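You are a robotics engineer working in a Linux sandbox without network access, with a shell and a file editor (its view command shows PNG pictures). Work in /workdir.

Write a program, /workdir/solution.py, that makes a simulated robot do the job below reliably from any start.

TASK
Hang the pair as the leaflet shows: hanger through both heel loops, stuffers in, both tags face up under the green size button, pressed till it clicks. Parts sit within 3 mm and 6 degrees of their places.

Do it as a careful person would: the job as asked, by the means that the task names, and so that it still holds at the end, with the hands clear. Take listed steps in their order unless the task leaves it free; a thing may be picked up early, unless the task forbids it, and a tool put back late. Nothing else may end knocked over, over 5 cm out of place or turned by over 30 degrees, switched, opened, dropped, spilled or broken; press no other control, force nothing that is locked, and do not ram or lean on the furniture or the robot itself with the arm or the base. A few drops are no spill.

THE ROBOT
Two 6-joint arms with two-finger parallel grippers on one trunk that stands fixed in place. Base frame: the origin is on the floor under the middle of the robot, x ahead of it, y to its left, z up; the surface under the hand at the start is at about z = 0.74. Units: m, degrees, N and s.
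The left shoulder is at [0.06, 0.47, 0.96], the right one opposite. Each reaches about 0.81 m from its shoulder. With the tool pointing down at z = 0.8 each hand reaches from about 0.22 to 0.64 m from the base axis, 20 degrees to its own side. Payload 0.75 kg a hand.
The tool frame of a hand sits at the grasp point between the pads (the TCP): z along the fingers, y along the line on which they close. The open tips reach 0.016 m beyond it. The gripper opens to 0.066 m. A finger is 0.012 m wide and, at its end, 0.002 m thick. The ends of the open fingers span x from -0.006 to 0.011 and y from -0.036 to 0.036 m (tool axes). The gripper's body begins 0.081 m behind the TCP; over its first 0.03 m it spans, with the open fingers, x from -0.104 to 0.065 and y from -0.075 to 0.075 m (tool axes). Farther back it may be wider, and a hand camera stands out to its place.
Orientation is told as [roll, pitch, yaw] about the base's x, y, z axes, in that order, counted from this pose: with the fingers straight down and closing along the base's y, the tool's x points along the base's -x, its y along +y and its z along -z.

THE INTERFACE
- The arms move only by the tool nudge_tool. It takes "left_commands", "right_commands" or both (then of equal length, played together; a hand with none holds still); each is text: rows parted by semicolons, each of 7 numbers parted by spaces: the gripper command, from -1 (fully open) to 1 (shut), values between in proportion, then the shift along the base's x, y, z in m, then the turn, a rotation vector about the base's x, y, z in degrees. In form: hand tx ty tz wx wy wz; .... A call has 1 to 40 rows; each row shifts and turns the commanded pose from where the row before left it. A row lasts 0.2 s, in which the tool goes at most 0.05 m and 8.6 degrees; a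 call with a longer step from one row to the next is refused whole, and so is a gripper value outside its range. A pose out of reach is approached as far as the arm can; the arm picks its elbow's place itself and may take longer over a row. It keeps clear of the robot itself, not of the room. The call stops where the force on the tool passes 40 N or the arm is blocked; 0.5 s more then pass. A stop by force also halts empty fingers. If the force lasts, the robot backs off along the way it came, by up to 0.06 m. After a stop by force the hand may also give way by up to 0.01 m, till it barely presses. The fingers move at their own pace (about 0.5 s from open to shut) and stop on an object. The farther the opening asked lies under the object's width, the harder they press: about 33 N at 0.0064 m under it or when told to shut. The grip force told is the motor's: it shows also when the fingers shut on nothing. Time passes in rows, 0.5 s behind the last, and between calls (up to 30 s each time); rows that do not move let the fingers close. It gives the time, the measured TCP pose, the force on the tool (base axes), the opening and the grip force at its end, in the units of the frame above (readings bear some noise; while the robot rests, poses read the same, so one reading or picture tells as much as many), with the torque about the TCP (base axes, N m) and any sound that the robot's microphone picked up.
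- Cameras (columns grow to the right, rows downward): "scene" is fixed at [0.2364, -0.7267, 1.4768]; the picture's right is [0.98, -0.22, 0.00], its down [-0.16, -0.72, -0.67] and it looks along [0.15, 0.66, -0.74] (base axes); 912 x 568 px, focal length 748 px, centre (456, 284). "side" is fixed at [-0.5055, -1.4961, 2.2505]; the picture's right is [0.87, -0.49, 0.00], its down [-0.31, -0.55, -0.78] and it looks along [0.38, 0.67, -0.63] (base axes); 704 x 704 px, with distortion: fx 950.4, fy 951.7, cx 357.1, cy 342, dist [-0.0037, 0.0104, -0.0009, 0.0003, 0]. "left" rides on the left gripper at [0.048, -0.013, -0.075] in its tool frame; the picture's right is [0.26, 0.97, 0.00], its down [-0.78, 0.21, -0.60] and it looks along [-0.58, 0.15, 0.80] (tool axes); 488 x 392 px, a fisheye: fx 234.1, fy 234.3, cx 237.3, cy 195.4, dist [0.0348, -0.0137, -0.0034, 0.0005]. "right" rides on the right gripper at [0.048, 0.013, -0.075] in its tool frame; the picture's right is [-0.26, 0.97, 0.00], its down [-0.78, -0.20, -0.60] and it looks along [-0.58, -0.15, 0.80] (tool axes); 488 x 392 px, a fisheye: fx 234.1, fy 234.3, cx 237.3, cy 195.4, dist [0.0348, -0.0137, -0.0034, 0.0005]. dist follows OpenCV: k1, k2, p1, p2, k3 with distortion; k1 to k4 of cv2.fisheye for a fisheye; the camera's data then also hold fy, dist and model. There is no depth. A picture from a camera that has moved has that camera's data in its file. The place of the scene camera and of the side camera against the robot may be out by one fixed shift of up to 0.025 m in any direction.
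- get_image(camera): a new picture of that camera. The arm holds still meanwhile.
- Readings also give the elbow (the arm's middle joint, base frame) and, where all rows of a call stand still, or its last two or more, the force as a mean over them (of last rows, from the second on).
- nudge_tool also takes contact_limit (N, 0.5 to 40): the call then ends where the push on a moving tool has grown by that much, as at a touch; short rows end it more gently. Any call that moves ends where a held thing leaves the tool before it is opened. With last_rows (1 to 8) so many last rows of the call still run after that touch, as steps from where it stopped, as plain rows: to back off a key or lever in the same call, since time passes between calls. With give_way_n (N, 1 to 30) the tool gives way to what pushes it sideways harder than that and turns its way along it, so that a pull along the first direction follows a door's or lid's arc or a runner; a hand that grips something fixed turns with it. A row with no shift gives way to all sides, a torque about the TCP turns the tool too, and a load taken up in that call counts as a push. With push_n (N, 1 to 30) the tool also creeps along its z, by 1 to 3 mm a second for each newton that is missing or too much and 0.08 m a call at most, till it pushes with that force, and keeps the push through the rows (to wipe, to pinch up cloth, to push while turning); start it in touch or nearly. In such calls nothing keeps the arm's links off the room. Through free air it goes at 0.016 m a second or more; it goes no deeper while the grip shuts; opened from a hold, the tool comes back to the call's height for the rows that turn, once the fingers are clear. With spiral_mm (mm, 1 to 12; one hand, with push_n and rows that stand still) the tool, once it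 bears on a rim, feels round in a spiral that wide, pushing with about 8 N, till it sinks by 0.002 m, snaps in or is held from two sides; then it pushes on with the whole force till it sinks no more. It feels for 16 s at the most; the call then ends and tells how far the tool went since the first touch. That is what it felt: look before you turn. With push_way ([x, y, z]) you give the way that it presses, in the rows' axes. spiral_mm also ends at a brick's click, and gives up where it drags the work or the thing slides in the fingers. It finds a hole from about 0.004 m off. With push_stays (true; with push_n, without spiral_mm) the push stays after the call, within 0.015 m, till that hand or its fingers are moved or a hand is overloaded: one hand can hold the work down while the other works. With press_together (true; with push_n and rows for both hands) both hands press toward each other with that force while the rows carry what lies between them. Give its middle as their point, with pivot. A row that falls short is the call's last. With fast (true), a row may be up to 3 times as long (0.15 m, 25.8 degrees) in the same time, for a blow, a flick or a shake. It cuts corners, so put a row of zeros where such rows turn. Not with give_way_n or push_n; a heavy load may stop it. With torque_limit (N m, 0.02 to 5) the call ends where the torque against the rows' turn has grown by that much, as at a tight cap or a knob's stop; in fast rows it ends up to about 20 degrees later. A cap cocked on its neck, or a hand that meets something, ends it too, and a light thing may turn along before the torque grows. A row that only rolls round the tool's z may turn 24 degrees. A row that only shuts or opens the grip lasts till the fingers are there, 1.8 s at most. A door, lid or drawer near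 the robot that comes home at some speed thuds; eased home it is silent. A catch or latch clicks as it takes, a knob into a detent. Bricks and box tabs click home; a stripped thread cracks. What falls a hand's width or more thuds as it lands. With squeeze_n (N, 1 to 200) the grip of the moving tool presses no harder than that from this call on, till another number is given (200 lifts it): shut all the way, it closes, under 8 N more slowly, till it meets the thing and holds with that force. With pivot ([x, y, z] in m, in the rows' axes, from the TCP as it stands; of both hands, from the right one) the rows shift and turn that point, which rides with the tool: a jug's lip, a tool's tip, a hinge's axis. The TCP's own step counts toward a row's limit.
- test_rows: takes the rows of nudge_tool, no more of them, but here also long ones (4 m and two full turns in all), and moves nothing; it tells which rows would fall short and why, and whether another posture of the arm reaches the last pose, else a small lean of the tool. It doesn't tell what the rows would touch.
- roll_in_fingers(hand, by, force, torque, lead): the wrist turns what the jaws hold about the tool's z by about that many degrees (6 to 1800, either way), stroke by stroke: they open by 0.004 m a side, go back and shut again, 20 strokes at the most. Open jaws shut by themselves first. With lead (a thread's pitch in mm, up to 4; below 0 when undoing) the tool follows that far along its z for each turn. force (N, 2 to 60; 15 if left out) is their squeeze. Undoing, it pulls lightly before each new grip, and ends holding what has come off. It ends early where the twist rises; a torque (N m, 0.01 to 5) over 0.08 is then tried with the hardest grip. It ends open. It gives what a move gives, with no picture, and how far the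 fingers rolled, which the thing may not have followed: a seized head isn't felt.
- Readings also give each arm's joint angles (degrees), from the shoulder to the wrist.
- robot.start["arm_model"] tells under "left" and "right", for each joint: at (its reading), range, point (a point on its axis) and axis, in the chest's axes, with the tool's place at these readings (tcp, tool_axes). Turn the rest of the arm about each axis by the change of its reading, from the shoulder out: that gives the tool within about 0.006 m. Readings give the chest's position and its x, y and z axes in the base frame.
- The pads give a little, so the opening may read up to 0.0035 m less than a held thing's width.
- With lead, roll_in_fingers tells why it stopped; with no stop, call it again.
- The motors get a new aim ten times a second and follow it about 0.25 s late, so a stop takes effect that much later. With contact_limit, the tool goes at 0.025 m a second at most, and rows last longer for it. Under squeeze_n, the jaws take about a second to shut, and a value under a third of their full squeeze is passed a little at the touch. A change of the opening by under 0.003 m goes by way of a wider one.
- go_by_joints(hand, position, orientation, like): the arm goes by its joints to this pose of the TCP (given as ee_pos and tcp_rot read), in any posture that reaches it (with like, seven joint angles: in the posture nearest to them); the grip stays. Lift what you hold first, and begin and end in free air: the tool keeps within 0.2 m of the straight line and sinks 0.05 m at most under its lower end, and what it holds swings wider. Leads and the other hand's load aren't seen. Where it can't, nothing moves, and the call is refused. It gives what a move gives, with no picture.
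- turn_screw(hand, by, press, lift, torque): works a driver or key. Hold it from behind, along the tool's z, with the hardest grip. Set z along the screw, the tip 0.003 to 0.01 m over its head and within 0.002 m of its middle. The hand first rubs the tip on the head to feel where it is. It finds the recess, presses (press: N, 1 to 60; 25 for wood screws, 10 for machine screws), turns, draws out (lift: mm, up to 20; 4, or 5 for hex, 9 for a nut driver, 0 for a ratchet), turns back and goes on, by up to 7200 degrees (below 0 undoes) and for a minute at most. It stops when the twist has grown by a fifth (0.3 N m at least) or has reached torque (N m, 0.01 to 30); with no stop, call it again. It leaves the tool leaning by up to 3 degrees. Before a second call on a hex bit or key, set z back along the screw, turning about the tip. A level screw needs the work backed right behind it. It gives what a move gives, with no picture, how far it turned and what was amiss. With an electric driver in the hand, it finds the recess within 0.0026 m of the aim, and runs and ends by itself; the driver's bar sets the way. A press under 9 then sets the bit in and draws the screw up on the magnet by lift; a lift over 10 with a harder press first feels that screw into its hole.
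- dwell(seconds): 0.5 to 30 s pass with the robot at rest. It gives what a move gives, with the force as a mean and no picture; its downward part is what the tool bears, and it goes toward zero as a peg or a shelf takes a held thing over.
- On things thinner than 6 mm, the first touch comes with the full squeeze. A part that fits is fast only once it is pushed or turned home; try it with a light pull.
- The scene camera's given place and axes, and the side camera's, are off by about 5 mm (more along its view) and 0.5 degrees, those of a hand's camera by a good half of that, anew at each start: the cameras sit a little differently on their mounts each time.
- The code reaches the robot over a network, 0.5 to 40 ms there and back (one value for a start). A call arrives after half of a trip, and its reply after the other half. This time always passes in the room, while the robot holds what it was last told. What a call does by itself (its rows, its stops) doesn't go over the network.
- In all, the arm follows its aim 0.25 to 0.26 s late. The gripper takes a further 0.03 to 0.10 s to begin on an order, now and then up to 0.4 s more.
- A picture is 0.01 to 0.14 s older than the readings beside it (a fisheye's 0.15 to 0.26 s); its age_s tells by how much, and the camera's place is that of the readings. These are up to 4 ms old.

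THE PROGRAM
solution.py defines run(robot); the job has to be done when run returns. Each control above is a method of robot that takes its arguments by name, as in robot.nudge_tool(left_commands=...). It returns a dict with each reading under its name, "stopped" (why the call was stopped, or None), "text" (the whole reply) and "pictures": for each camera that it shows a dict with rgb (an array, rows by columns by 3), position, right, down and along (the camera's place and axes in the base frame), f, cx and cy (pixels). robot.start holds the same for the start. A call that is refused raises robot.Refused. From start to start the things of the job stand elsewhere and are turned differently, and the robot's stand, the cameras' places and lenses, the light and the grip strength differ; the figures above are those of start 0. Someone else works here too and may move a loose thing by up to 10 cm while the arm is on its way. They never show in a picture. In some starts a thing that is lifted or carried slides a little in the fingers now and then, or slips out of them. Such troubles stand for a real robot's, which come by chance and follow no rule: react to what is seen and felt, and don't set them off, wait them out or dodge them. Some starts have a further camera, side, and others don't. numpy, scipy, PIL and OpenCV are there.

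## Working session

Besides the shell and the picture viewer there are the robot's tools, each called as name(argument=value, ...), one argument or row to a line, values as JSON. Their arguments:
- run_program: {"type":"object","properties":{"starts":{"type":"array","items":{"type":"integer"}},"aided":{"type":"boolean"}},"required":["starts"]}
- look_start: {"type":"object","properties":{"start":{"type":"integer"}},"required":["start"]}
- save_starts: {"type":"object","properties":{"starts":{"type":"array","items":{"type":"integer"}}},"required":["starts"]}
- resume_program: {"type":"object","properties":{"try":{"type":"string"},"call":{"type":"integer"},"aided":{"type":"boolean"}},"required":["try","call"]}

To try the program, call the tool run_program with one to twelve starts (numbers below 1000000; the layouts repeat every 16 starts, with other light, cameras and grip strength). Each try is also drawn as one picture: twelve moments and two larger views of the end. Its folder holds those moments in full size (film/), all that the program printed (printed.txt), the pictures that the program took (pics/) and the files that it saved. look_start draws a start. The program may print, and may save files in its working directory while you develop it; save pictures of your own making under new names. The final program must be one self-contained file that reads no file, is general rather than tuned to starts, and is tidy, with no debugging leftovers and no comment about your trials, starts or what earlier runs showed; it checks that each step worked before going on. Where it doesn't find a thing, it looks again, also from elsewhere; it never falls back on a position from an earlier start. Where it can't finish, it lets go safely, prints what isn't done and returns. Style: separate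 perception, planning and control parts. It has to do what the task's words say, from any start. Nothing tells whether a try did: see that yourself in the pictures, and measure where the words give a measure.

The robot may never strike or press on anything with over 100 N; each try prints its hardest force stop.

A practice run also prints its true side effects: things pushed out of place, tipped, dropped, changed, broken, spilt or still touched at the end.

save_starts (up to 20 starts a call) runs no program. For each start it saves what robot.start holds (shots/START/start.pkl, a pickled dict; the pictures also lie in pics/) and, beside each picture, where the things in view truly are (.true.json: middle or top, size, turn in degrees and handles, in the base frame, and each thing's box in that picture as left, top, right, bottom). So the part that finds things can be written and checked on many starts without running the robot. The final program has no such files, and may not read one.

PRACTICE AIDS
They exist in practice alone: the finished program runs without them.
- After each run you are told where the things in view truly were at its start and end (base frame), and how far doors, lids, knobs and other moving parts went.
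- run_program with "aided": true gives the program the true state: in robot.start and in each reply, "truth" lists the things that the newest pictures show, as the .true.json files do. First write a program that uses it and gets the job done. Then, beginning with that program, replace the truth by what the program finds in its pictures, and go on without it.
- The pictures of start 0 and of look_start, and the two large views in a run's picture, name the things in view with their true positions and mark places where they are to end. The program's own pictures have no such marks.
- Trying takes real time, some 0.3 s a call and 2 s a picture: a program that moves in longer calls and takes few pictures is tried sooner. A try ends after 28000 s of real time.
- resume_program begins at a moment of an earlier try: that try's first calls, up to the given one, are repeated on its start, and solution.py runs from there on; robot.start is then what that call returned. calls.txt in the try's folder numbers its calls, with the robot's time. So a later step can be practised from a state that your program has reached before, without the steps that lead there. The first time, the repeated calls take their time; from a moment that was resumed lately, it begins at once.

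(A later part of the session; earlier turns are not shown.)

```bash
cd /workdir; cat src/40_belief* src/50_eyes*
```

```text
# ======================================================================================
# Perception: one Gaussian estimate of arms, cameras and things
# ======================================================================================

def sigmas(shift, turn):
    """Six standard deviations from millimetres and degrees, each one number or three."""
    return np.r_[np.broadcast_to(shift, 3) * MM, np.broadcast_to(turn, 3) * DEG]


def carry(pose):
    """Maps the twist of a frame, in its own axes, to that of a frame fixed to it at this pose."""
    return np.kron(np.eye(2), pose[:3, :3].T) @ lever(pose[:3, 3])


def spread_about(pivot, sigma):
    """The covariance of a frame's twist, from deviations about a pivot pose given in that frame."""
    matrix = carry(inverse(pivot))
    return matrix @ np.diag(np.square(sigma)) @ matrix.T


class Belief:
    """An error-state Kalman filter over frames; each frame owns six of its slots."""

    def __init__(self):
        self.frames = []
        self.covariance = np.zeros((0, 0))

    def add(self, item, sigma):
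        size = len(self.covariance)
        self.covariance = np.pad(self.covariance, (0, 6))
        self.covariance[size:, size:] = np.diag(np.square(sigma))
        self.frames.append(item)
        return slice(size, size + 6)

    def spread(self, rows):
        return rows @ self.covariance @ rows.T

    def observe(self, rows, information, pull, noise):
        """Takes in evidence on the twist rows @ error, which is itself off by the noise."""
        cross = self.covariance @ rows.T
        gain = cross @ np.linalg.inv(np.eye(len(rows)) + information @ (rows @ cross + noise))
        self.covariance = self.covariance - gain @ information @ cross.T
        self.covariance = (self.covariance + self.covariance.T) / 2
        error = gain @ pull
        for item in self.frames:
            item.correct(error[item.slots])

    def fade(self, slots, keep, sigma):
        """Scales what is known of some slots by keep and adds fresh noise."""
        keep = np.broadcast_to(keep, 6)
        self.covariance[slots] *= keep[:, None]
        self.covariance[:, slots] *= keep
        self.covariance[slots, slots] += np.diag(np.square(sigma))


class Frame:
    """A pose relative to a parent (None for the room), with its error in its own axes."""

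    def __init__(self, belief, local, sigma, parent=None):
        self.belief, self.local, self.parent = belief, local, parent
        self.slots = belief.add(self, sigma)

    @property
    def pose(self):
        return self.local if self.parent is None else self.parent.pose @ self.local

    def correct(self, error):
        self.local = self.local @ frame(error[:3], rot(error[3:]))

    def rows(self):
        """The frame's twist for each slot of the belief."""
        rows = np.zeros((6, len(self.belief.covariance)))
        rows[:, self.slots] = np.eye(6)
        return rows if self.parent is None else rows + carry(self.local) @ self.parent.rows()

    def rows_from(self, other):
        """The same for its twist against another frame."""
        if other is None:
            return self.rows()
        return self.rows() - carry(inverse(other.pose) @ self.pose) @ other.rows()

    def loosen(self, spread):
        self.belief.covariance[self.slots, self.slots] += spread

    def reset(self, local, sigma, parent=None):
        self.local, self.parent = local, parent
        self.belief.fade(self.slots, 0.0, sigma)

    def attach(self, parent):
        """From now on the frame moves with this parent."""
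        change = np.eye(len(self.belief.covariance))
        change[self.slots] = self.rows_from(parent)
        self.belief.covariance = self.belief.spread(change)
        self.local = self.pose if parent is None else inverse(parent.pose) @ self.pose
        self.parent = parent


class Joints(Frame):
    """The tool's pose by the joint readings and the estimated offsets of the joints."""

    def __init__(self, belief, linkage, readings):
        super().__init__(belief, None, np.array([1.0, 1.2, 1.5, 3.0, 3.0, 3.0]) * DEG)
        self.linkage, self.readings, self.offsets = linkage, readings, np.zeros(6)

    @property
    def pose(self):
        return self.linkage.forward(self.readings + self.offsets)

    def correct(self, error):
        self.offsets = self.offsets + error

    def rows(self):
        rows = np.zeros((6, len(self.belief.covariance)))
        rows[:, self.slots] = (np.kron(np.eye(2), self.pose[:3, :3].T)
                               @ self.linkage.jacobian(self.readings + self.offsets))
        return rows


class Tool(Frame):
    """A hand's true pose: that of its joints, and a small error that changes with the posture."""

    SIGMA = sigmas(1.6, 0.45)

    def __init__(self, belief, hand, reply):
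        self.hand, self.linkage = hand, Linkage(hand)
        self.joints = Joints(belief, self.linkage, self.linkage.solve(read_pose(reply, hand)))
        super().__init__(belief, np.eye(4), self.SIGMA, self.joints)
        self.gap = reply[hand + "_finger_gap"]
        self.camera = Frame(belief, camera_mount(hand), sigmas(3.0, 0.25), self)
        self.finger_looks = self.finger_fits = 0

    def read(self, pose):
        """Takes a new reading of the tool's pose."""
        readings = self.linkage.solve(pose)
        keep = math.exp(-np.linalg.norm(readings - self.joints.readings) / (60 * DEG))
        self.joints.readings = readings
        self.local = frame(keep * self.local[:3, 3], rot(keep * rotvec(self.local[:3, :3])))
        self.belief.fade(self.slots, keep, self.SIGMA * math.sqrt(1 - keep * keep))

    def readings_for(self, poses):
        """What the joints will read when the tool truly is at these poses."""
        return self.linkage.solve(poses @ inverse(self.local)) - self.joints.offsets

    def pose_at(self, readings):
        return self.linkage.forward(readings + self.joints.offsets) @ self.local

    def fingers(self, meshes):
        """The fingers as bodies in the tool frame."""
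        return [(mesh, frame((0, side * self.gap / 2, 0))) for mesh, side in zip(meshes, (-1, 1))]


class Thing(Frame):
    """A part in the room.  It is `found` while the pictures bear its pose out; once lost, it is
    first looked for at its `leads`, each a parent and a pose on it."""

    def __init__(self, belief, kind):
        super().__init__(belief, np.eye(4), np.zeros(6))
        self.kind, self.found, self.leftness = kind, False, 0.0
        self.leads, self.may_have_toppled = [], False

    @property
    def name(self):
        return self.kind.name

    @property
    def held(self):
        return isinstance(self.parent, Tool)

    @property
    def middle(self):
        return apply(self.pose, self.kind.mesh.centre)

    def leeway(self):
        """The covariance of what may happen to it between two looks: a slide or a push."""
        if self.held:
            return spread_about(inverse(self.local) @ frame(FINGERTIP), sigmas((3, 0.8, 3), (2, 5, 2)))
        return self.level_spread(sigmas((5, 5, 0.5), (0.8, 0.8, 6)))

    def level_spread(self, sigma):
        """The covariance of deviations that are told about its middle in the room's axes."""
        return spread_about(frame(self.kind.mesh.centre, self.pose[:3, :3].T), sigma)

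    def settle(self, parent, stance):
        """The thing has been let go, and lies on its parent as high and as tilted as the stance."""
        self.attach(parent)
        self.local = settled(self.local, stance)
        self.loosen(self.level_spread(sigmas((0.7, 0.7, 0.3), (0.5, 0.5, 1))))


# ======================================================================================
# Perception: keeping the estimate up to date
# ======================================================================================

TABLE = flat(0, 0, TABLE_Z)


@dataclass
class Sighting:
    """A fit, with how it bears on the belief and the noise that comes on top of it."""
    fit: EdgeFit
    rows: np.ndarray
    noise: np.ndarray

    @property
    def good(self):
        return self.fit.merit > GOOD_MATCH and self.fit.surprise < 30

    @property
    def hidden(self):
        return self.fit.count < EdgeFit.FEWEST

    @property
    def refuted(self):
        """Whether much of the thing should show, and does not."""
        return not self.hidden and self.fit.score + 1.2 / math.sqrt(self.fit.count + 1) < 0.33


class Scene:
    """All that is known of the robot and the things."""

    def __init__(self, start):
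        self.belief = Belief()
        self.tools = {hand: Tool(self.belief, hand, start) for hand in HANDS}
        self.cameras = {hand: tool.camera for hand, tool in self.tools.items()}
        for name, data in start["pictures"].items():
            if name not in HANDS:
                self.cameras[name] = Frame(self.belief, Picture(data).told_pose, sigmas(14, 0.6))
        kinds = [JIG, REST, LEFT_SHOE, RIGHT_SHOE, HANGER, KRAFT_TAG, BARCODE_TAG, STUFFER, STUFFER, BUTTON]
        self.things = [Thing(self.belief, kind) for kind in kinds + OTHER_BUTTONS]
        for kind, pose in ON_REST.items():
            self.one(kind).reset(pose, sigmas((1.5, 1.5, 0.3), (0.3, 0.3, 2)), self.one(REST))
        self.table = TableMap()
        self.pictures = {}
        self.latched = False

    def listen(self, text):
        """Notes from a reply's sounds whether the button has clicked on, or has come off again."""
        for sound in re.findall(r"snap|click|pop", " ".join(re.findall(r"heard.*", text))):
            self.latched = sound != "pop"

    def one(self, kind):
        return self.all(kind)[0]

    def all(self, kind):
        return [thing for thing in self.things if thing.kind is kind]

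    def robot_bodies(self, camera):
        """The robot's own parts that may hide something from a camera, in the room's frame."""
        bodies = [(DECK, np.eye(4))]
        for hand, tool in self.tools.items():
            bodies += [(mesh, tool.pose @ pose) for mesh, pose in tool.fingers(FINGER_MASKS)]
            if hand != camera:
                elbow, wrist, axes, _ = tool.linkage.chain(tool.joints.readings + tool.joints.offsets)
                limbs = [tube(np.array(ends) / MM, 50, "unknown", axes[1])
                         for ends in ((tool.linkage.shoulder - 0.12 * UP, tool.linkage.shoulder),
                                      (tool.linkage.shoulder, elbow), (elbow, wrist))]
                bodies += [(HAND, tool.pose), (Mesh(limbs), np.eye(4))]
        return bodies

    def view(self, camera, without=()):
        picture, into = self.pictures[camera], inverse(self.cameras[camera].pose)
        bodies = [(thing.kind.mesh, thing.pose) for thing in self.things if thing.found and thing not in without]
        return View(picture, into @ TABLE, [(mesh, into @ pose) for mesh, pose in bodies + self.robot_bodies(camera)])

    def match(self, camera, view, item, mesh, roughness, leeway=0.0):
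        """Fits a frame's mesh to a picture, starting from the estimate."""
        eye = self.cameras[camera]
        rows, guess = item.rows_from(eye), inverse(eye.pose) @ item.pose
        reach = np.linalg.norm(apply(guess, mesh.centre))
        noise = spread_about(frame(mesh.centre), np.repeat([0.5 * roughness + 0.001 * reach,
                                                            0.4 * roughness / mesh.radius + 0.1 * DEG], 3))
        return Sighting(best_fit(view, mesh, guess, self.belief.spread(rows) + noise + leeway, roughness), rows, noise)

    def accept(self, sighting):
        if sighting.good:
            self.belief.observe(sighting.rows, sighting.fit.information, sighting.fit.pull, sighting.noise)
        return sighting

    def sight(self, camera, thing, may_have_moved=False):
        """Corrects the estimate by what a camera's last picture shows of a thing."""
        view, kind = self.view(camera, [thing]), thing.kind
        steady = self.match(camera, view, thing, kind.mesh, kind.roughness)
        if may_have_moved and not steady.hidden or steady.refuted and thing.kind is not JIG:
            moved = self.match(camera, view, thing, kind.mesh, kind.roughness, thing.leeway())
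            gain = moved.fit.merit - steady.fit.merit
            if moved.good and (gain > 0.04 or gain > -0.01 and steady.fit.surprise > 16):
                thing.loosen(thing.leeway())
                return self.accept(moved)
        return self.accept(steady)

    def sight_fingers(self, hand):
        """Finds where the camera sits on its hand from the outline of the open fingers."""
        tool = self.tools[hand]
        mesh = Mesh([mesh.placed(pose) for mesh, pose in tool.fingers(FINGERS)])
        backdrop = frame((0, 0, 0.3), rot_x(math.pi) @ rot_y(0.3))
        view = View(self.pictures[hand], backdrop, [])
        sighting = self.match(hand, view, tool, mesh, 0.15 * MM)
        if sighting.fit.merit > (GOOD_MATCH if tool.finger_fits else SURE_MATCH - 0.015 * tool.finger_looks):
            tool.finger_fits += self.accept(sighting).good
        tool.finger_looks += 1

    def take_in(self, camera, picture, watched=()):
        """Corrects the estimate by a new picture.  Returns the sighting of each thing tried;
        the watched things are those that may have moved."""
        self.pictures[camera] = picture
        if camera in HANDS:
            tool = self.tools[camera]
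            if tool.finger_fits < 5 and not self.load_of(tool) and tool.gap > 0.015:
                self.sight_fingers(camera)
        into = inverse(self.cameras[camera].pose)

        def size(thing):
            """How large the thing looks; zero if it is out of the picture."""
            middle = apply(into, thing.middle)
            angle = thing.kind.mesh.radius / np.linalg.norm(middle)
            return angle * (middle[2] > 0 and picture.shows(picture.project(middle[None]), -angle * picture.focal[0])[0])

        least = 0.06 if camera in HANDS else 0.0
        things = [thing for thing in self.things if thing.found and (thing in watched or size(thing) > least)]
        things.sort(key=lambda thing: (not thing.held, thing in watched, -size(thing)))
        return {thing: self.sight(camera, thing, thing in watched) for thing in things}

    def weigh_side(self, camera, shoe):
        """Adds what a picture tells of whether a shoe is the left one, and names both shoes anew."""
        view = self.view(camera, [shoe])
        left, right = (self.match(camera, view, shoe, kind.mesh, kind.roughness, 0.1 * shoe.leeway()).fit
                       for kind in SHOES)
        if max(left.merit, right.merit) > GOOD_MATCH:
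            shoe.leftness += (left.score - right.score) * min(left.count, right.count)
        shoes = sorted(self.all(LEFT_SHOE) + self.all(RIGHT_SHOE), key=lambda thing: -thing.leftness)
        for thing, kind in zip(shoes, SHOES):
            thing.kind = kind

    def load_of(self, tool):
        return next((thing for thing in self.things if thing.parent is tool), None)

    def riders(self, thing):
        """The things that lie on this one, directly or on each other."""
        direct = [other for other in self.things if other.parent is thing]
        return direct + [rider for other in direct for rider in self.riders(other)]

    def lose(self, thing):
        """The thing's pose is no longer known; what was held is taken to lie under the hand."""
        if thing.held:
            thing.reset(flat(*thing.pose[:2, 3], TABLE_Z, yaw_of(thing.pose)), np.zeros(6))
        for lost in [thing] + self.riders(thing):
            lost.found = False

    def refind_load(self, tool):
        """Looks for a held thing that has swung about the line between the fingertips."""
        thing = self.load_of(tool)
        view, pivot, local = self.view(tool.hand, [thing]), frame(FINGERTIP), thing.local
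        trials = []
        for angle in np.arange(-60, 61, 10) * DEG:
            thing.local = pivot @ frame((0, 0, 0), rot_y(angle)) @ inverse(pivot) @ local
            fit = self.match(tool.hand, view, thing, thing.kind.mesh, thing.kind.roughness, 3 * thing.leeway()).fit
            trials.append((fit.merit, tool.camera.local @ fit.pose))
        merit, best = max(trials, key=lambda trial: trial[0])
        thing.local = best if merit > GOOD_MATCH else local
        thing.loosen(thing.leeway() * (merit > GOOD_MATCH))
        return merit > GOOD_MATCH and self.sight(tool.hand, thing).good

    def follow_leads(self, thing, cameras):
        """Tries the likely poses of a lost thing in the last pictures of these cameras."""
        last, trials = (thing.local, np.zeros(6), thing.parent), []
        for (parent, local), name in itertools.product(thing.leads, cameras):
            thing.reset(local, np.zeros(6), parent)
            leeway = thing.level_spread(sigmas((6, 6, 3), (6, 6, 10)))
            fit = self.match(name, self.view(name), thing, thing.kind.mesh, thing.kind.roughness, leeway).fit
            trials.append((fit.merit - 0.6 / math.sqrt(fit.count + 1) - 0.003 * fit.surprise, name, parent, local, leeway))
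        merit, name, parent, local, leeway = max(trials, key=lambda trial: trial[0])
        if merit < GOOD_MATCH + 0.05:
            thing.reset(*last)
            return False
        thing.reset(local, np.zeros(6), parent)
        thing.loosen(leeway)
        self.confirm(thing, name, cameras)
        return True

    def confirm(self, thing, first, cameras):
        """A thing has been found by one camera; all of them refine its pose."""
        parts = [thing] + self.riders(thing)
        for part in parts:
            part.found, part.leads = True, []
        for name, part in itertools.product([first] + [name for name in cameras if name != first], parts):
            self.sight(name, part)

    def finds(self, thing, mesh, cameras):
        """Yields places on the table where a thing may be, as (merit, camera, pose, stance)."""
        kind = thing.kind
        for name in cameras:
            picture, camera, view = self.pictures[name], self.cameras[name].pose, self.view(name)
            alone = View(picture, view.ground, [])
            for spot in colour_spots(picture, camera, label_materials(view, camera), kind, 3):
                finds = []
                for stance, period in kind.stances()[:None if thing.may_have_toppled else 1]:
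                    fit = fit_at_spot(view, camera, mesh, kind.roughness, stance, period, spot)
                    if fit.count > 0.4 * len(alone.outline(mesh, fit.pose)) and self.has_room(mesh, camera @ fit.pose):
                        finds.append((fit.merit - 0.05 * (stance[2, 3] > 0), name, camera @ fit.pose, stance))
                yield from sorted(finds, key=lambda find: -find[0])[:1]

    def discover(self, thing, cameras):
        """Looks for a thing at its leads and all over the table, in the last pictures of these cameras."""
        self.lose(thing)
        if thing.leads and self.follow_leads(thing, cameras):
            return True
        mesh = Mesh([part.kind.mesh.placed(inverse(thing.pose) @ part.pose) for part in [thing] + self.riders(thing)])
        best = (GOOD_MATCH, None, None, None)
        for find in self.finds(thing, mesh, cameras):
            best = max(best, find, key=lambda one: one[0])
            if best[0] > SURE_MATCH:
                break
        _, name, pose, stance = best
        if name is None:
            return False
        thing.reset(inverse(self.cameras[name].pose) @ pose, sigmas(3, 3), self.cameras[name])
        thing.attach(None)
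        self.set_on_table(thing, stance)
        self.confirm(thing, name, cameras)
        return True

    def has_room(self, mesh, pose):
        """Whether no other thing stands in the middle of this place."""
        middle = apply(pose, mesh.centre)
        for other in self.things:
            corners = other.kind.mesh.vertices[:, :2]
            inside = apply(inverse(other.pose), middle)[:2]
            if other.found and not other.held and np.all((inside > corners.min(0)) & (inside < corners.max(0))):
                return False
        return True

    def set_on_table(self, thing, stance):
        """Takes in that the thing lies on the table in this stance."""
        twist = twist_between(thing.pose, settled(thing.pose, TABLE @ stance))
        information = np.diag([0, 0, 1, 1, 1, 0] / sigmas(0.2, 0.15) ** 2)
        thing.loosen(np.diag(sigmas(1, 0.5) ** 2))
        rows = np.kron(np.eye(2), thing.pose[:3, :3]) @ thing.rows()
        self.belief.observe(rows, information, information @ twist, np.zeros((6, 6)))

    def map_table(self, camera):
        picture, pose = self.pictures[camera], self.cameras[camera].pose
        self.table.add(picture, pose, label_materials(self.view(camera), pose))
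```

```bash
cd /workdir; cat src/30_camera* src/45_detect*
```

```text
# ======================================================================================
# Perception: pictures and the edges of models in them
# ======================================================================================

def shade_features(rgb):
    """Log brightness (weighted down, as shading changes it) and two log colour ratios."""
    logs = np.log(np.asarray(rgb, np.float32) + 14)
    return logs @ np.float32([[0.13, 0.71, -0.41], [0.19, -0.71, -0.41], [0.07, 0.0, 0.82]])


PALETTE_FEATURES = shade_features(list(PALETTE.values()))


class Picture:
    """An image with its lens model; points are given in the camera's frame."""

    def __init__(self, data):
        self.rgb = np.ascontiguousarray(data["rgb"])
        self.smooth = cv2.GaussianBlur(self.rgb.astype(np.float32), (0, 0), 0.6)
        self.features = shade_features(self.smooth)
        self.coarse_features = cv2.pyrDown(self.features)
        self.height, self.width = self.rgb.shape[:2]
        self.focal = np.array([data["f"], data.get("fy", data["f"])])
        self.centre = np.array([data["cx"], data["cy"]])
        self.fisheye = data.get("model") == "fisheye"
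        self.dist = np.array(data.get("dist", np.zeros(5)), float)
        axes = np.array([data["right"], data["down"], data["along"]], float).T
        self.told_pose = frame(data["position"], orthonormal(axes))
        # From close by, a button's side looks as light as its top.
        self.looks = np.arange(len(MATERIAL))
        self.looks[MATERIAL["green"]] = MATERIAL["lit green" if self.fisheye else "green"]

    def _bend(self, angle):
        k, square = self.dist, angle * angle
        return 1 + square * (k[0] + square * (k[1] + square * (k[2] + square * k[3])))

    def _distort(self, plane):
        (x, y), k = plane.T, self.dist
        square = x * x + y * y
        gain = 1 + square * (k[0] + square * (k[1] + square * k[4]))
        return np.c_[x * gain + 2 * k[2] * x * y + k[3] * (square + 2 * x * x),
                     y * gain + k[2] * (square + 2 * y * y) + 2 * k[3] * x * y]

    def project(self, points):
        if self.fisheye:
            radius = np.hypot(points[:, 0], points[:, 1]) + 1e-12
            angle = np.minimum(np.arctan2(radius, points[:, 2]), 1.5)
            plane = points[:, :2] * (angle * self._bend(angle) / radius)[:, None]
        else:
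            plane = points[:, :2] / np.maximum(points[:, 2:], 1e-3)
            plane = self._distort(np.clip(plane, -1.5, 1.5))
        return plane * self.focal + self.centre

    def rays(self, pixels):
        bent = (np.asarray(pixels, float) - self.centre) / self.focal
        if self.fisheye:
            radius = np.hypot(bent[:, 0], bent[:, 1]) + 1e-12
            angle = radius
            for _ in range(4):
                angle = radius / self._bend(angle)
            return np.c_[bent * (np.sin(angle) / radius)[:, None], np.cos(angle)]
        plane = bent
        for _ in range(3):
            plane = plane + bent - self._distort(plane)
        return unit(np.c_[plane, np.ones(len(plane))])

    def shows(self, pixels, margin=4):
        inside = np.all((pixels > margin) & (pixels < (self.width - margin, self.height - margin)), 1)
        if self.fisheye:
            inside &= np.linalg.norm(pixels - self.centre, axis=1) < 1.03 * self.focal[0] - margin
        return inside

    def colours(self, pixels):
        """Colours at a 2-D array of pixel places."""
        return cv2.remap(self.smooth, np.float32(pixels), None, cv2.INTER_LINEAR,
                         borderMode=cv2.BORDER_REPLICATE)


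def cast(rays, bodies, ground):
    """Depth and material that rays from the camera meet.  Bodies are (mesh, pose) in the
    camera's frame, ground is the pose of the table's plane."""
    slope = rays @ ground[:3, 2]
    depth = np.where(slope < -0.05, (ground[:3, 3] @ ground[:3, 2]) / np.minimum(slope, -0.05), 9.0)
    material = np.where(depth < 9.0, MATERIAL["table"], MATERIAL["unknown"])
    for mesh, pose in bodies:
        centre = apply(pose, mesh.centre)
        near = np.flatnonzero(centre @ centre - np.maximum(rays @ centre, 0) ** 2 < mesh.radius ** 2)
        eye = inverse(pose)[:3, 3]
        heights = mesh.normals @ eye - mesh.offsets
        front = np.flatnonzero(heights > 1e-7)
        if not len(near) or not len(front):
            continue
        corners = (mesh.vertices - eye)[mesh.faces[front]]
        walls = np.float32(unit(np.cross(np.roll(corners, -1, axis=1), corners)).transpose(1, 2, 0))
        for chunk in np.array_split(near, 1 + len(near) * len(front) // 60000):
            local = np.float32(rays[chunk] @ pose[:3, :3])
            inside = np.minimum(np.minimum(local @ walls[0], local @ walls[1]), local @ walls[2])
            ray, face = np.divmod(np.flatnonzero(inside > -1e-7), len(front))
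            face = front[face]
            reach = heights[face] / np.maximum(-np.sum(local[ray] * mesh.normals[face], 1), 1e-9)
            order = np.argsort(-reach)
            ray, face, reach = chunk[ray[order]], face[order], reach[order]
            closer = reach < depth[ray]
            depth[ray[closer]] = reach[closer]
            material[ray[closer]] = mesh.materials[face[closer]]
    return depth, material


class Outline:
    """Points along the edges of one body that should show as a change of material."""

    def __init__(self, picture, body, bodies, ground, spacing=2.0, most=260):
        mesh, pose = body
        front = mesh.normals @ inverse(pose)[:3, 3] > mesh.offsets
        one, other = front[mesh.edge_faces.T]
        edges = mesh.edges[(one != other) | (mesh.marked & one)]
        ends = apply(pose, mesh.vertices)[edges]
        lengths = np.linalg.norm(np.diff(unit(ends), axis=1)[:, 0], axis=1) * picture.focal[0]
        run = np.cumsum(lengths)
        marks = np.arange(0.3, run[-1], max(spacing, run[-1] / (4 * most)))
        index = np.searchsorted(run, marks)
        share = (1 - (run[index] - marks) / lengths[index])[:, None]
        points = ends[index, 0] * (1 - share) + ends[index, 1] * share
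        pixels = picture.project(points)
        keep = np.flatnonzero(picture.shows(pixels))
        along = unit(ends[index, 1] - ends[index, 0])
        normals = unit(picture.project(points + 1e-4 * along) - pixels) @ [[0, 1], [-1, 0]]
        depth, _ = cast(unit(points[keep]), bodies, ground)
        keep = keep[depth > np.linalg.norm(points[keep], axis=1) - 0.7 * MM]
        sides = np.vstack([pixels[keep] - 1.3 * normals[keep], pixels[keep] + 1.3 * normals[keep]])
        pairs = picture.looks[cast(picture.rays(sides), bodies, ground)[1]].reshape(2, -1).T
        useful = np.flatnonzero((pairs[:, 0] != pairs[:, 1]) & np.all(pairs != MATERIAL["unknown"], 1))
        if len(useful) > most:
            useful = useful[np.linspace(0, len(useful) - 1, most).astype(int)]
        keep = keep[useful]
        self.picture, self.pairs = picture, pairs[useful]
        self.points = apply(inverse(pose), points[keep])
        self.pixels, self.normals = pixels[keep], normals[keep]
        self.offsets = self.strengths = None

    def __len__(self):
        return len(self.points)

    def scan(self, reach):
        """Finds, across each edge, how well every place matches the expected contrast."""
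        steps = np.arange(-reach - 2, reach + 3)
        lines = self.pixels[:, None] + steps[:, None] * self.normals[:, None]
        along = 0.8 * (self.normals @ [[0, 1], [-1, 0]])[:, None]
        colours = (self.picture.colours(lines - along) + self.picture.colours(lines + along)) / 2
        features = shade_features(colours)
        change = features[:, 2:] - features[:, :-2]
        expected = PALETTE_FEATURES[self.pairs[:, 1]] - PALETTE_FEATURES[self.pairs[:, 0]]
        size = np.linalg.norm(expected, axis=1)[:, None]
        match = np.maximum(np.sum(change * unit(expected)[:, None], axis=2), 0)
        agreement = match / (np.linalg.norm(change, axis=2) + 1e-6)
        quality = (agreement ** 2 * np.tanh(match / (0.03 + 0.25 * size)))[:, 1:-1]
        slope = np.linalg.norm(colours[:, 2:] - colours[:, :-2], axis=2)
        before, peak, after = slope[:, :-2], slope[:, 1:-1], slope[:, 2:]
        crest = (peak >= before) & (peak > after)
        self.offsets = steps[2:-2] + np.where(
            crest, 0.5 * (after - before) / np.maximum(2 * peak - before - after, 1e-6), 0)
        self.strengths = quality * crest
        return self

    def moved(self, pose):
        """How far each point has gone across its edge with the body at this pose."""
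        return np.sum((self.picture.project(apply(pose, self.points)) - self.pixels) * self.normals, 1)

    def matches(self, pose, width):
        """Misfit in pixels of each point to its likeliest edge, and the weight of that."""
        gaps = self.offsets - self.moved(pose)[:, None]
        weights = self.strengths * np.exp(-0.5 * (gaps / width) ** 2)
        best = np.argmax(weights, axis=1)[:, None]
        return np.take_along_axis(gaps, best, 1)[:, 0], np.take_along_axis(weights, best, 1)[:, 0]

    def gradient(self, pose):
        """Pixels across each edge for a twist of the body in its own frame."""
        points = apply(pose, self.points)
        base = self.picture.project(points)
        across = np.array([np.sum((self.picture.project(points + 1e-5 * axis) - base) * self.normals, 1)
                           for axis in pose[:3, :3].T]).T / 1e-5
        return np.c_[across, np.cross(self.points, across)]

    def shift_scores(self, reach, coarse=1):
        """Mean edge match of the outline for every shift up to reach steps of coarse pixels."""
        features = self.picture.coarse_features if coarse > 1 else self.picture.features
        size = (2 * reach + 1, 2 * reach + 1)
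        total = np.zeros(size, np.float32)
        chosen = np.linspace(0, len(self) - 1, min(len(self), 110)).astype(int)
        for pixel, normal, pair in zip(self.pixels[chosen] / coarse, self.normals[chosen], self.pairs[chosen]):
            a, b = (cv2.getRectSubPix(features, size, tuple(map(float, pixel + s * normal)))
                    for s in (-1.3, 1.3))
            expected = PALETTE_FEATURES[pair[1]] - PALETTE_FEATURES[pair[0]]
            contrast = math.sqrt(expected @ expected)
            change = b - a
            match = np.maximum(change.reshape(-1, 3) @ (expected / contrast), 0).reshape(size)
            agreement = match * match / (np.einsum("ijk,ijk->ij", change, change) + 1e-9)
            total += agreement * np.tanh(match / (0.04 + 0.3 * contrast))
        return total / len(chosen)


GOOD_MATCH, SURE_MATCH = 0.27, 0.45


@dataclass
class View:
    """A picture and what is expected in it, in the camera's frame."""
    picture: Picture
    ground: np.ndarray
    bodies: list

    def outline(self, mesh, pose):
        return Outline(self.picture, (mesh, pose), self.bodies + [(mesh, pose)], self.ground)


class EdgeFit:
    """The pose of a mesh that best matches a picture, given the covariance `spread` of a guess.

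    `information` and `pull` are the picture's evidence on the twist from the guess, `score` is
    the mean match of the `count` visible edge points, `surprise` the twist's squared distance."""

    FEWEST = 14

    def __init__(self, view, mesh, guess, spread, roughness, start=np.zeros(6)):
        self.view, self.mesh, self.guess, self.spread = view, mesh, guess, spread
        self.twist, self.score, self.surprise = start, 0.0, 0.0
        self.information, self.pull = np.zeros((6, 6)), np.zeros(6)
        self.pixel = np.linalg.norm(apply(guess, mesh.centre)) / view.picture.focal[0]
        self.slack = roughness / self.pixel
        self.outline = view.outline(mesh, self.pose)
        self.width, self.other_starts = 1.0, []

    @property
    def pose(self):
        return self.guess @ frame(self.twist[:3], rot(self.twist[3:]))

    @property
    def count(self):
        return len(self.outline)

    @property
    def merit(self):
        """The score, less what few points may score by chance."""
        return self.score - 0.6 / math.sqrt(self.count + 1)

    def _blurs(self, spread):
        """The main twists of a covariance, and how many pixels the edges move with each."""
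        values, vectors = np.linalg.eigh(spread)
        root = vectors * np.sqrt(np.maximum(values, 0))
        _, pixels, ways = np.linalg.svd(self.outline.gradient(self.pose) @ root, full_matrices=False)
        return ways @ root.T, pixels / math.sqrt(self.count)

    def search(self):
        """Slides the outline over the picture to where it matches best, and notes from where
        else to start for the twists that no sliding makes up for."""
        if self.count < self.FEWEST:
            return self
        self.width = np.linalg.norm(self._blurs(self.spread)[1])
        if self.width < 1.5:
            return self
        middle = self.outline.points.mean(axis=0)
        pixels = self.view.picture.project(apply(self.pose, middle + 1e-5 * np.eye(4, 3, -1)))
        slope = (pixels[1:] - pixels[0]).T / 1e-5 @ lever(middle)[:3]
        scatter = slope @ self.spread @ slope.T + np.eye(2)
        gain = self.spread @ slope.T @ np.linalg.inv(scatter)
        twists, blurs = self._blurs(self.spread - gain @ slope @ self.spread)
        self.width = np.linalg.norm(blurs)
        self.other_starts = [times * twist for times in (1.2, -1.2, 2.4, -2.4)
                             for twist, blur in zip(twists[:2], blurs) if abs(times) * blur > 3.5]
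        reach = 3 * math.sqrt(np.linalg.eigvalsh(scatter)[1])
        coarse = 2 if reach > 14 and self.mesh.radius / self.pixel > 28 else 1
        reach = int(min(reach / coarse + 1, 45))
        scores = cv2.GaussianBlur(self.outline.shift_scores(reach, coarse), (0, 0),
                                  float(np.clip(0.4 * self.width / coarse, 0.5, 2.0)))
        shifts = coarse * (np.argwhere(np.ones_like(scores))[:, ::-1] - reach)
        merit = scores.ravel() * np.exp(-0.02 * np.sum((shifts @ np.linalg.inv(scatter)) * shifts, axis=1))
        self.twist, self.score = self.twist + gain @ shifts[np.argmax(merit)], merit.max()
        return self

    def refine(self):
        """Draws the edges onto those of the picture, with an ever narrower window."""
        narrowest = max(1.0, self.slack)
        width = float(np.clip(1.3 * self.width, 1.6 * narrowest, 8.0))
        while self.count >= self.FEWEST:
            if np.abs(self.outline.moved(self.pose)).mean() > 1.5:
                self.outline = self.view.outline(self.mesh, self.pose)
                if self.count < self.FEWEST:
                    break
            self.outline.scan(int(2 * width + 3))
            for _ in range(2):
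                self._step(width)
            if width == narrowest:
                self.score = self.outline.matches(self.pose, width)[1].mean()
                self.surprise = self.twist @ np.linalg.solve(self.spread, self.twist)
                return self
            width = max(narrowest, width / 1.5)
        self.score = 0.0
        return self

    def _step(self, width):
        """One Gauss-Newton step.  Each kind of edge may be biased, as blur and glare shift it."""
        gaps, weights = self.outline.matches(self.pose, width)
        gradient = self.outline.gradient(self.pose)
        low, high = self.outline.pairs.T
        kinds = np.minimum(low, high) * len(MATERIAL) + np.maximum(low, high)
        biases = (kinds[:, None] == np.unique(kinds)) * np.sign(high - low)[:, None]
        columns = np.c_[gradient, biases * math.hypot(0.25, 0.5 * self.slack)]
        weighted = columns.T * (weights / (0.8 * width) ** 2)
        normal, pull = weighted @ columns, weighted @ (gaps + gradient @ self.twist)
        hidden = normal[:6, 6:] @ np.linalg.inv(normal[6:, 6:] + np.eye(len(pull) - 6))
        self.information = normal[:6, :6] - hidden @ normal[6:, :6]
        self.pull = pull[:6] - hidden @ pull[6:]
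        self.twist = self.spread @ np.linalg.solve(np.eye(6) + self.information @ self.spread, self.pull)


def best_fit(view, mesh, guess, spread, roughness):
    """Fits from further starts until one fit is sure."""
    best = EdgeFit(view, mesh, guess, spread, roughness).search().refine()
    for start in list(best.other_starts):
        if best.merit > SURE_MATCH:
            break
        fit = EdgeFit(view, mesh, guess, spread, roughness, start).search().refine()
        best = max(best, fit, key=lambda one: one.merit - 0.003 * one.surprise)
    return best


# ======================================================================================
# Perception: finding things by their colours
# ======================================================================================

class Grid:
    """Square cells over the part of the table that the arms reach."""

    LOW, HIGH = np.array([0.1, -0.8]), np.array([0.9, 0.8])

    def __init__(self, cell):
        self.cell = cell
        self.shape = tuple(np.round((self.HIGH - self.LOW) / cell).astype(int))

    def centres(self, z):
        return level(self.LOW + (np.argwhere(np.ones(self.shape)) + 0.5) * self.cell, z)

    def index(self, points):
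        cells = np.clip(((points[..., :2] - self.LOW) / self.cell).astype(int), 0, np.array(self.shape) - 1)
        return cells[..., 0], cells[..., 1]


SEARCH_GRID = Grid(4 * MM)


def label_materials(view, camera):
    """The likeliest material of each pixel, with the colours taken relative to the table's;
    'unknown' where a body of the view covers it."""
    picture = view.picture
    rows, columns = np.mgrid[1:picture.height:3, 1:picture.width:3]
    pixels = np.c_[columns.ravel(), rows.ravel()]
    rays = picture.rays(pixels)
    depth, material = cast(rays, view.bodies, view.ground)
    covered = (material != MATERIAL["table"]) | ~picture.shows(pixels, 0)
    hits = apply(camera, rays * depth[:, None])
    ahead = ~covered & (np.abs(hits[:, 0] - 0.5) < 0.3) & (np.abs(hits[:, 1]) < 0.6)
    table = PALETTE_FEATURES[MATERIAL["table"]]
    sample = np.vstack([picture.features[rows, columns].reshape(-1, 3)[ahead], table])
    greenest = sample[sample[:, 1] <= np.percentile(sample[:, 1], 35)]
    shade = np.float32([0.55, 1, 1])
    features = (picture.features - np.median(greenest, axis=0) + table).reshape(-1, 3) * shade
    palette = PALETTE_FEATURES[:MATERIAL["unknown"]] * shade
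    closeness = features @ palette.T - 0.5 * np.sum(palette ** 2, axis=1)
    labels = np.uint8(np.argmax(closeness, axis=1).reshape(picture.height, picture.width))
    covered = cv2.resize(np.float32(covered.reshape(rows.shape)), labels.shape[::-1])
    labels[covered > 0] = MATERIAL["unknown"]
    return labels


def seen_from_above(picture, camera, labels, z):
    """The labels of a picture laid on the level plane at that height."""
    points = apply(inverse(camera), SEARCH_GRID.centres(z))
    pixels = picture.project(points)
    shown = picture.shows(pixels) & (points[:, 2] > 0.03)
    laid = np.full(len(points), MATERIAL["unknown"], np.uint8)
    laid[shown] = labels[tuple(np.int32(pixels[shown, ::-1] + 0.5).T)]
    return laid.reshape(SEARCH_GRID.shape)


def colour_spots(picture, camera, labels, kind, most):
    """Places on the table where a patch of the kind's colours and size stands out."""
    size = np.ptp(kind.mesh.vertices, axis=0)
    z = TABLE_Z + 0.6 * size[2]
    laid = seen_from_above(picture, camera, labels, z)
    mask = np.float32(np.isin(laid, [MATERIAL[colour] for colour in kind.colours]))
    blur = 0.4 * math.sqrt(size[0] * size[1]) / SEARCH_GRID.cell
    response = cv2.GaussianBlur(mask, (0, 0), blur) - cv2.GaussianBlur(mask, (0, 0), 2.5 * blur)
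    peaks = (response == cv2.dilate(response, np.ones((int(3 * blur) | 1,) * 2))) & (response > 0.08)
    spots = SEARCH_GRID.centres(TABLE_Z)[peaks.ravel()]
    spots = spots[np.argsort(-response[peaks])]
    return spots[(spots[:, 0] > DECK_EDGE - 0.02) & (spots[:, 0] < 0.8)][:most]


def fit_at_spot(view, camera, mesh, roughness, stance, period, spot):
    """The best fit of a mesh that lies in a stance near a spot, turned any way."""
    turns = math.ceil(period * mesh.radius / max(min(0.025, 0.6 * mesh.radius), 0.2 * mesh.radius))
    sigma = sigmas((5 + 0.15 * mesh.radius / MM,) * 2 + (1,), (0.5, 0.5, 0.5 * period / turns / DEG))
    spread = spread_about(frame(mesh.centre, stance[:3, :3].T), sigma) + 1e-12 * np.eye(6)
    centred = flat(*-apply(stance, mesh.centre)[:2]) @ stance
    fits = [EdgeFit(view, mesh, inverse(camera) @ flat(*spot, yaw) @ centred, spread, roughness).search()
            for yaw in np.arange(turns) * period / turns]
    fits.sort(key=lambda fit: -fit.score)
    return max((fit.refine() for fit in fits[:4]), key=lambda fit: fit.merit)


class TableMap:
    """Which cells of the table have been seen bare, and which always behind something strange."""

    TALLEST = 0.3

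    def __init__(self):
        self.bare = np.zeros(SEARCH_GRID.shape, bool)
        self.strange = np.zeros(SEARCH_GRID.shape, bool)

    def add(self, picture, camera, labels):
        laid = seen_from_above(picture, camera, labels, TABLE_Z)
        bare = np.isin(laid, [MATERIAL[name] for name in ("table", "green", "lit green")])
        self.bare |= cv2.erode(np.uint8(bare), np.ones((3, 3))) > 0
        self.strange |= ~bare & (laid != MATERIAL["unknown"])

    def support(self):
        """The cells that belong to the table's top."""
        if not self.bare.any():
            return self.bare
        _, patches, stats, _ = cv2.connectedComponentsWithStats(np.uint8(self.bare))
        cells = np.argwhere(patches == 1 + np.argmax(stats[1:, cv2.CC_STAT_AREA]))
        return cv2.fillConvexPoly(np.zeros(self.bare.shape, np.uint8), cv2.convexHull(cells[:, ::-1]), 1) > 0

    def heights(self):
        """A cautious height for whatever else stands on the table or behind it."""
        beyond_edge = np.maximum.accumulate(self.support(), axis=0)
        blocked = cv2.morphologyEx(np.uint8(self.strange & ~self.bare & beyond_edge), cv2.MORPH_OPEN, np.ones((5, 5)))
        _, patches, stats, _ = cv2.connectedComponentsWithStats(blocked)
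        tall = np.minimum(self.TALLEST, 2 * SEARCH_GRID.cell * np.sqrt(stats[:, cv2.CC_STAT_AREA]))
        return TABLE_Z + np.where(patches > 0, tall[patches], 0)
```

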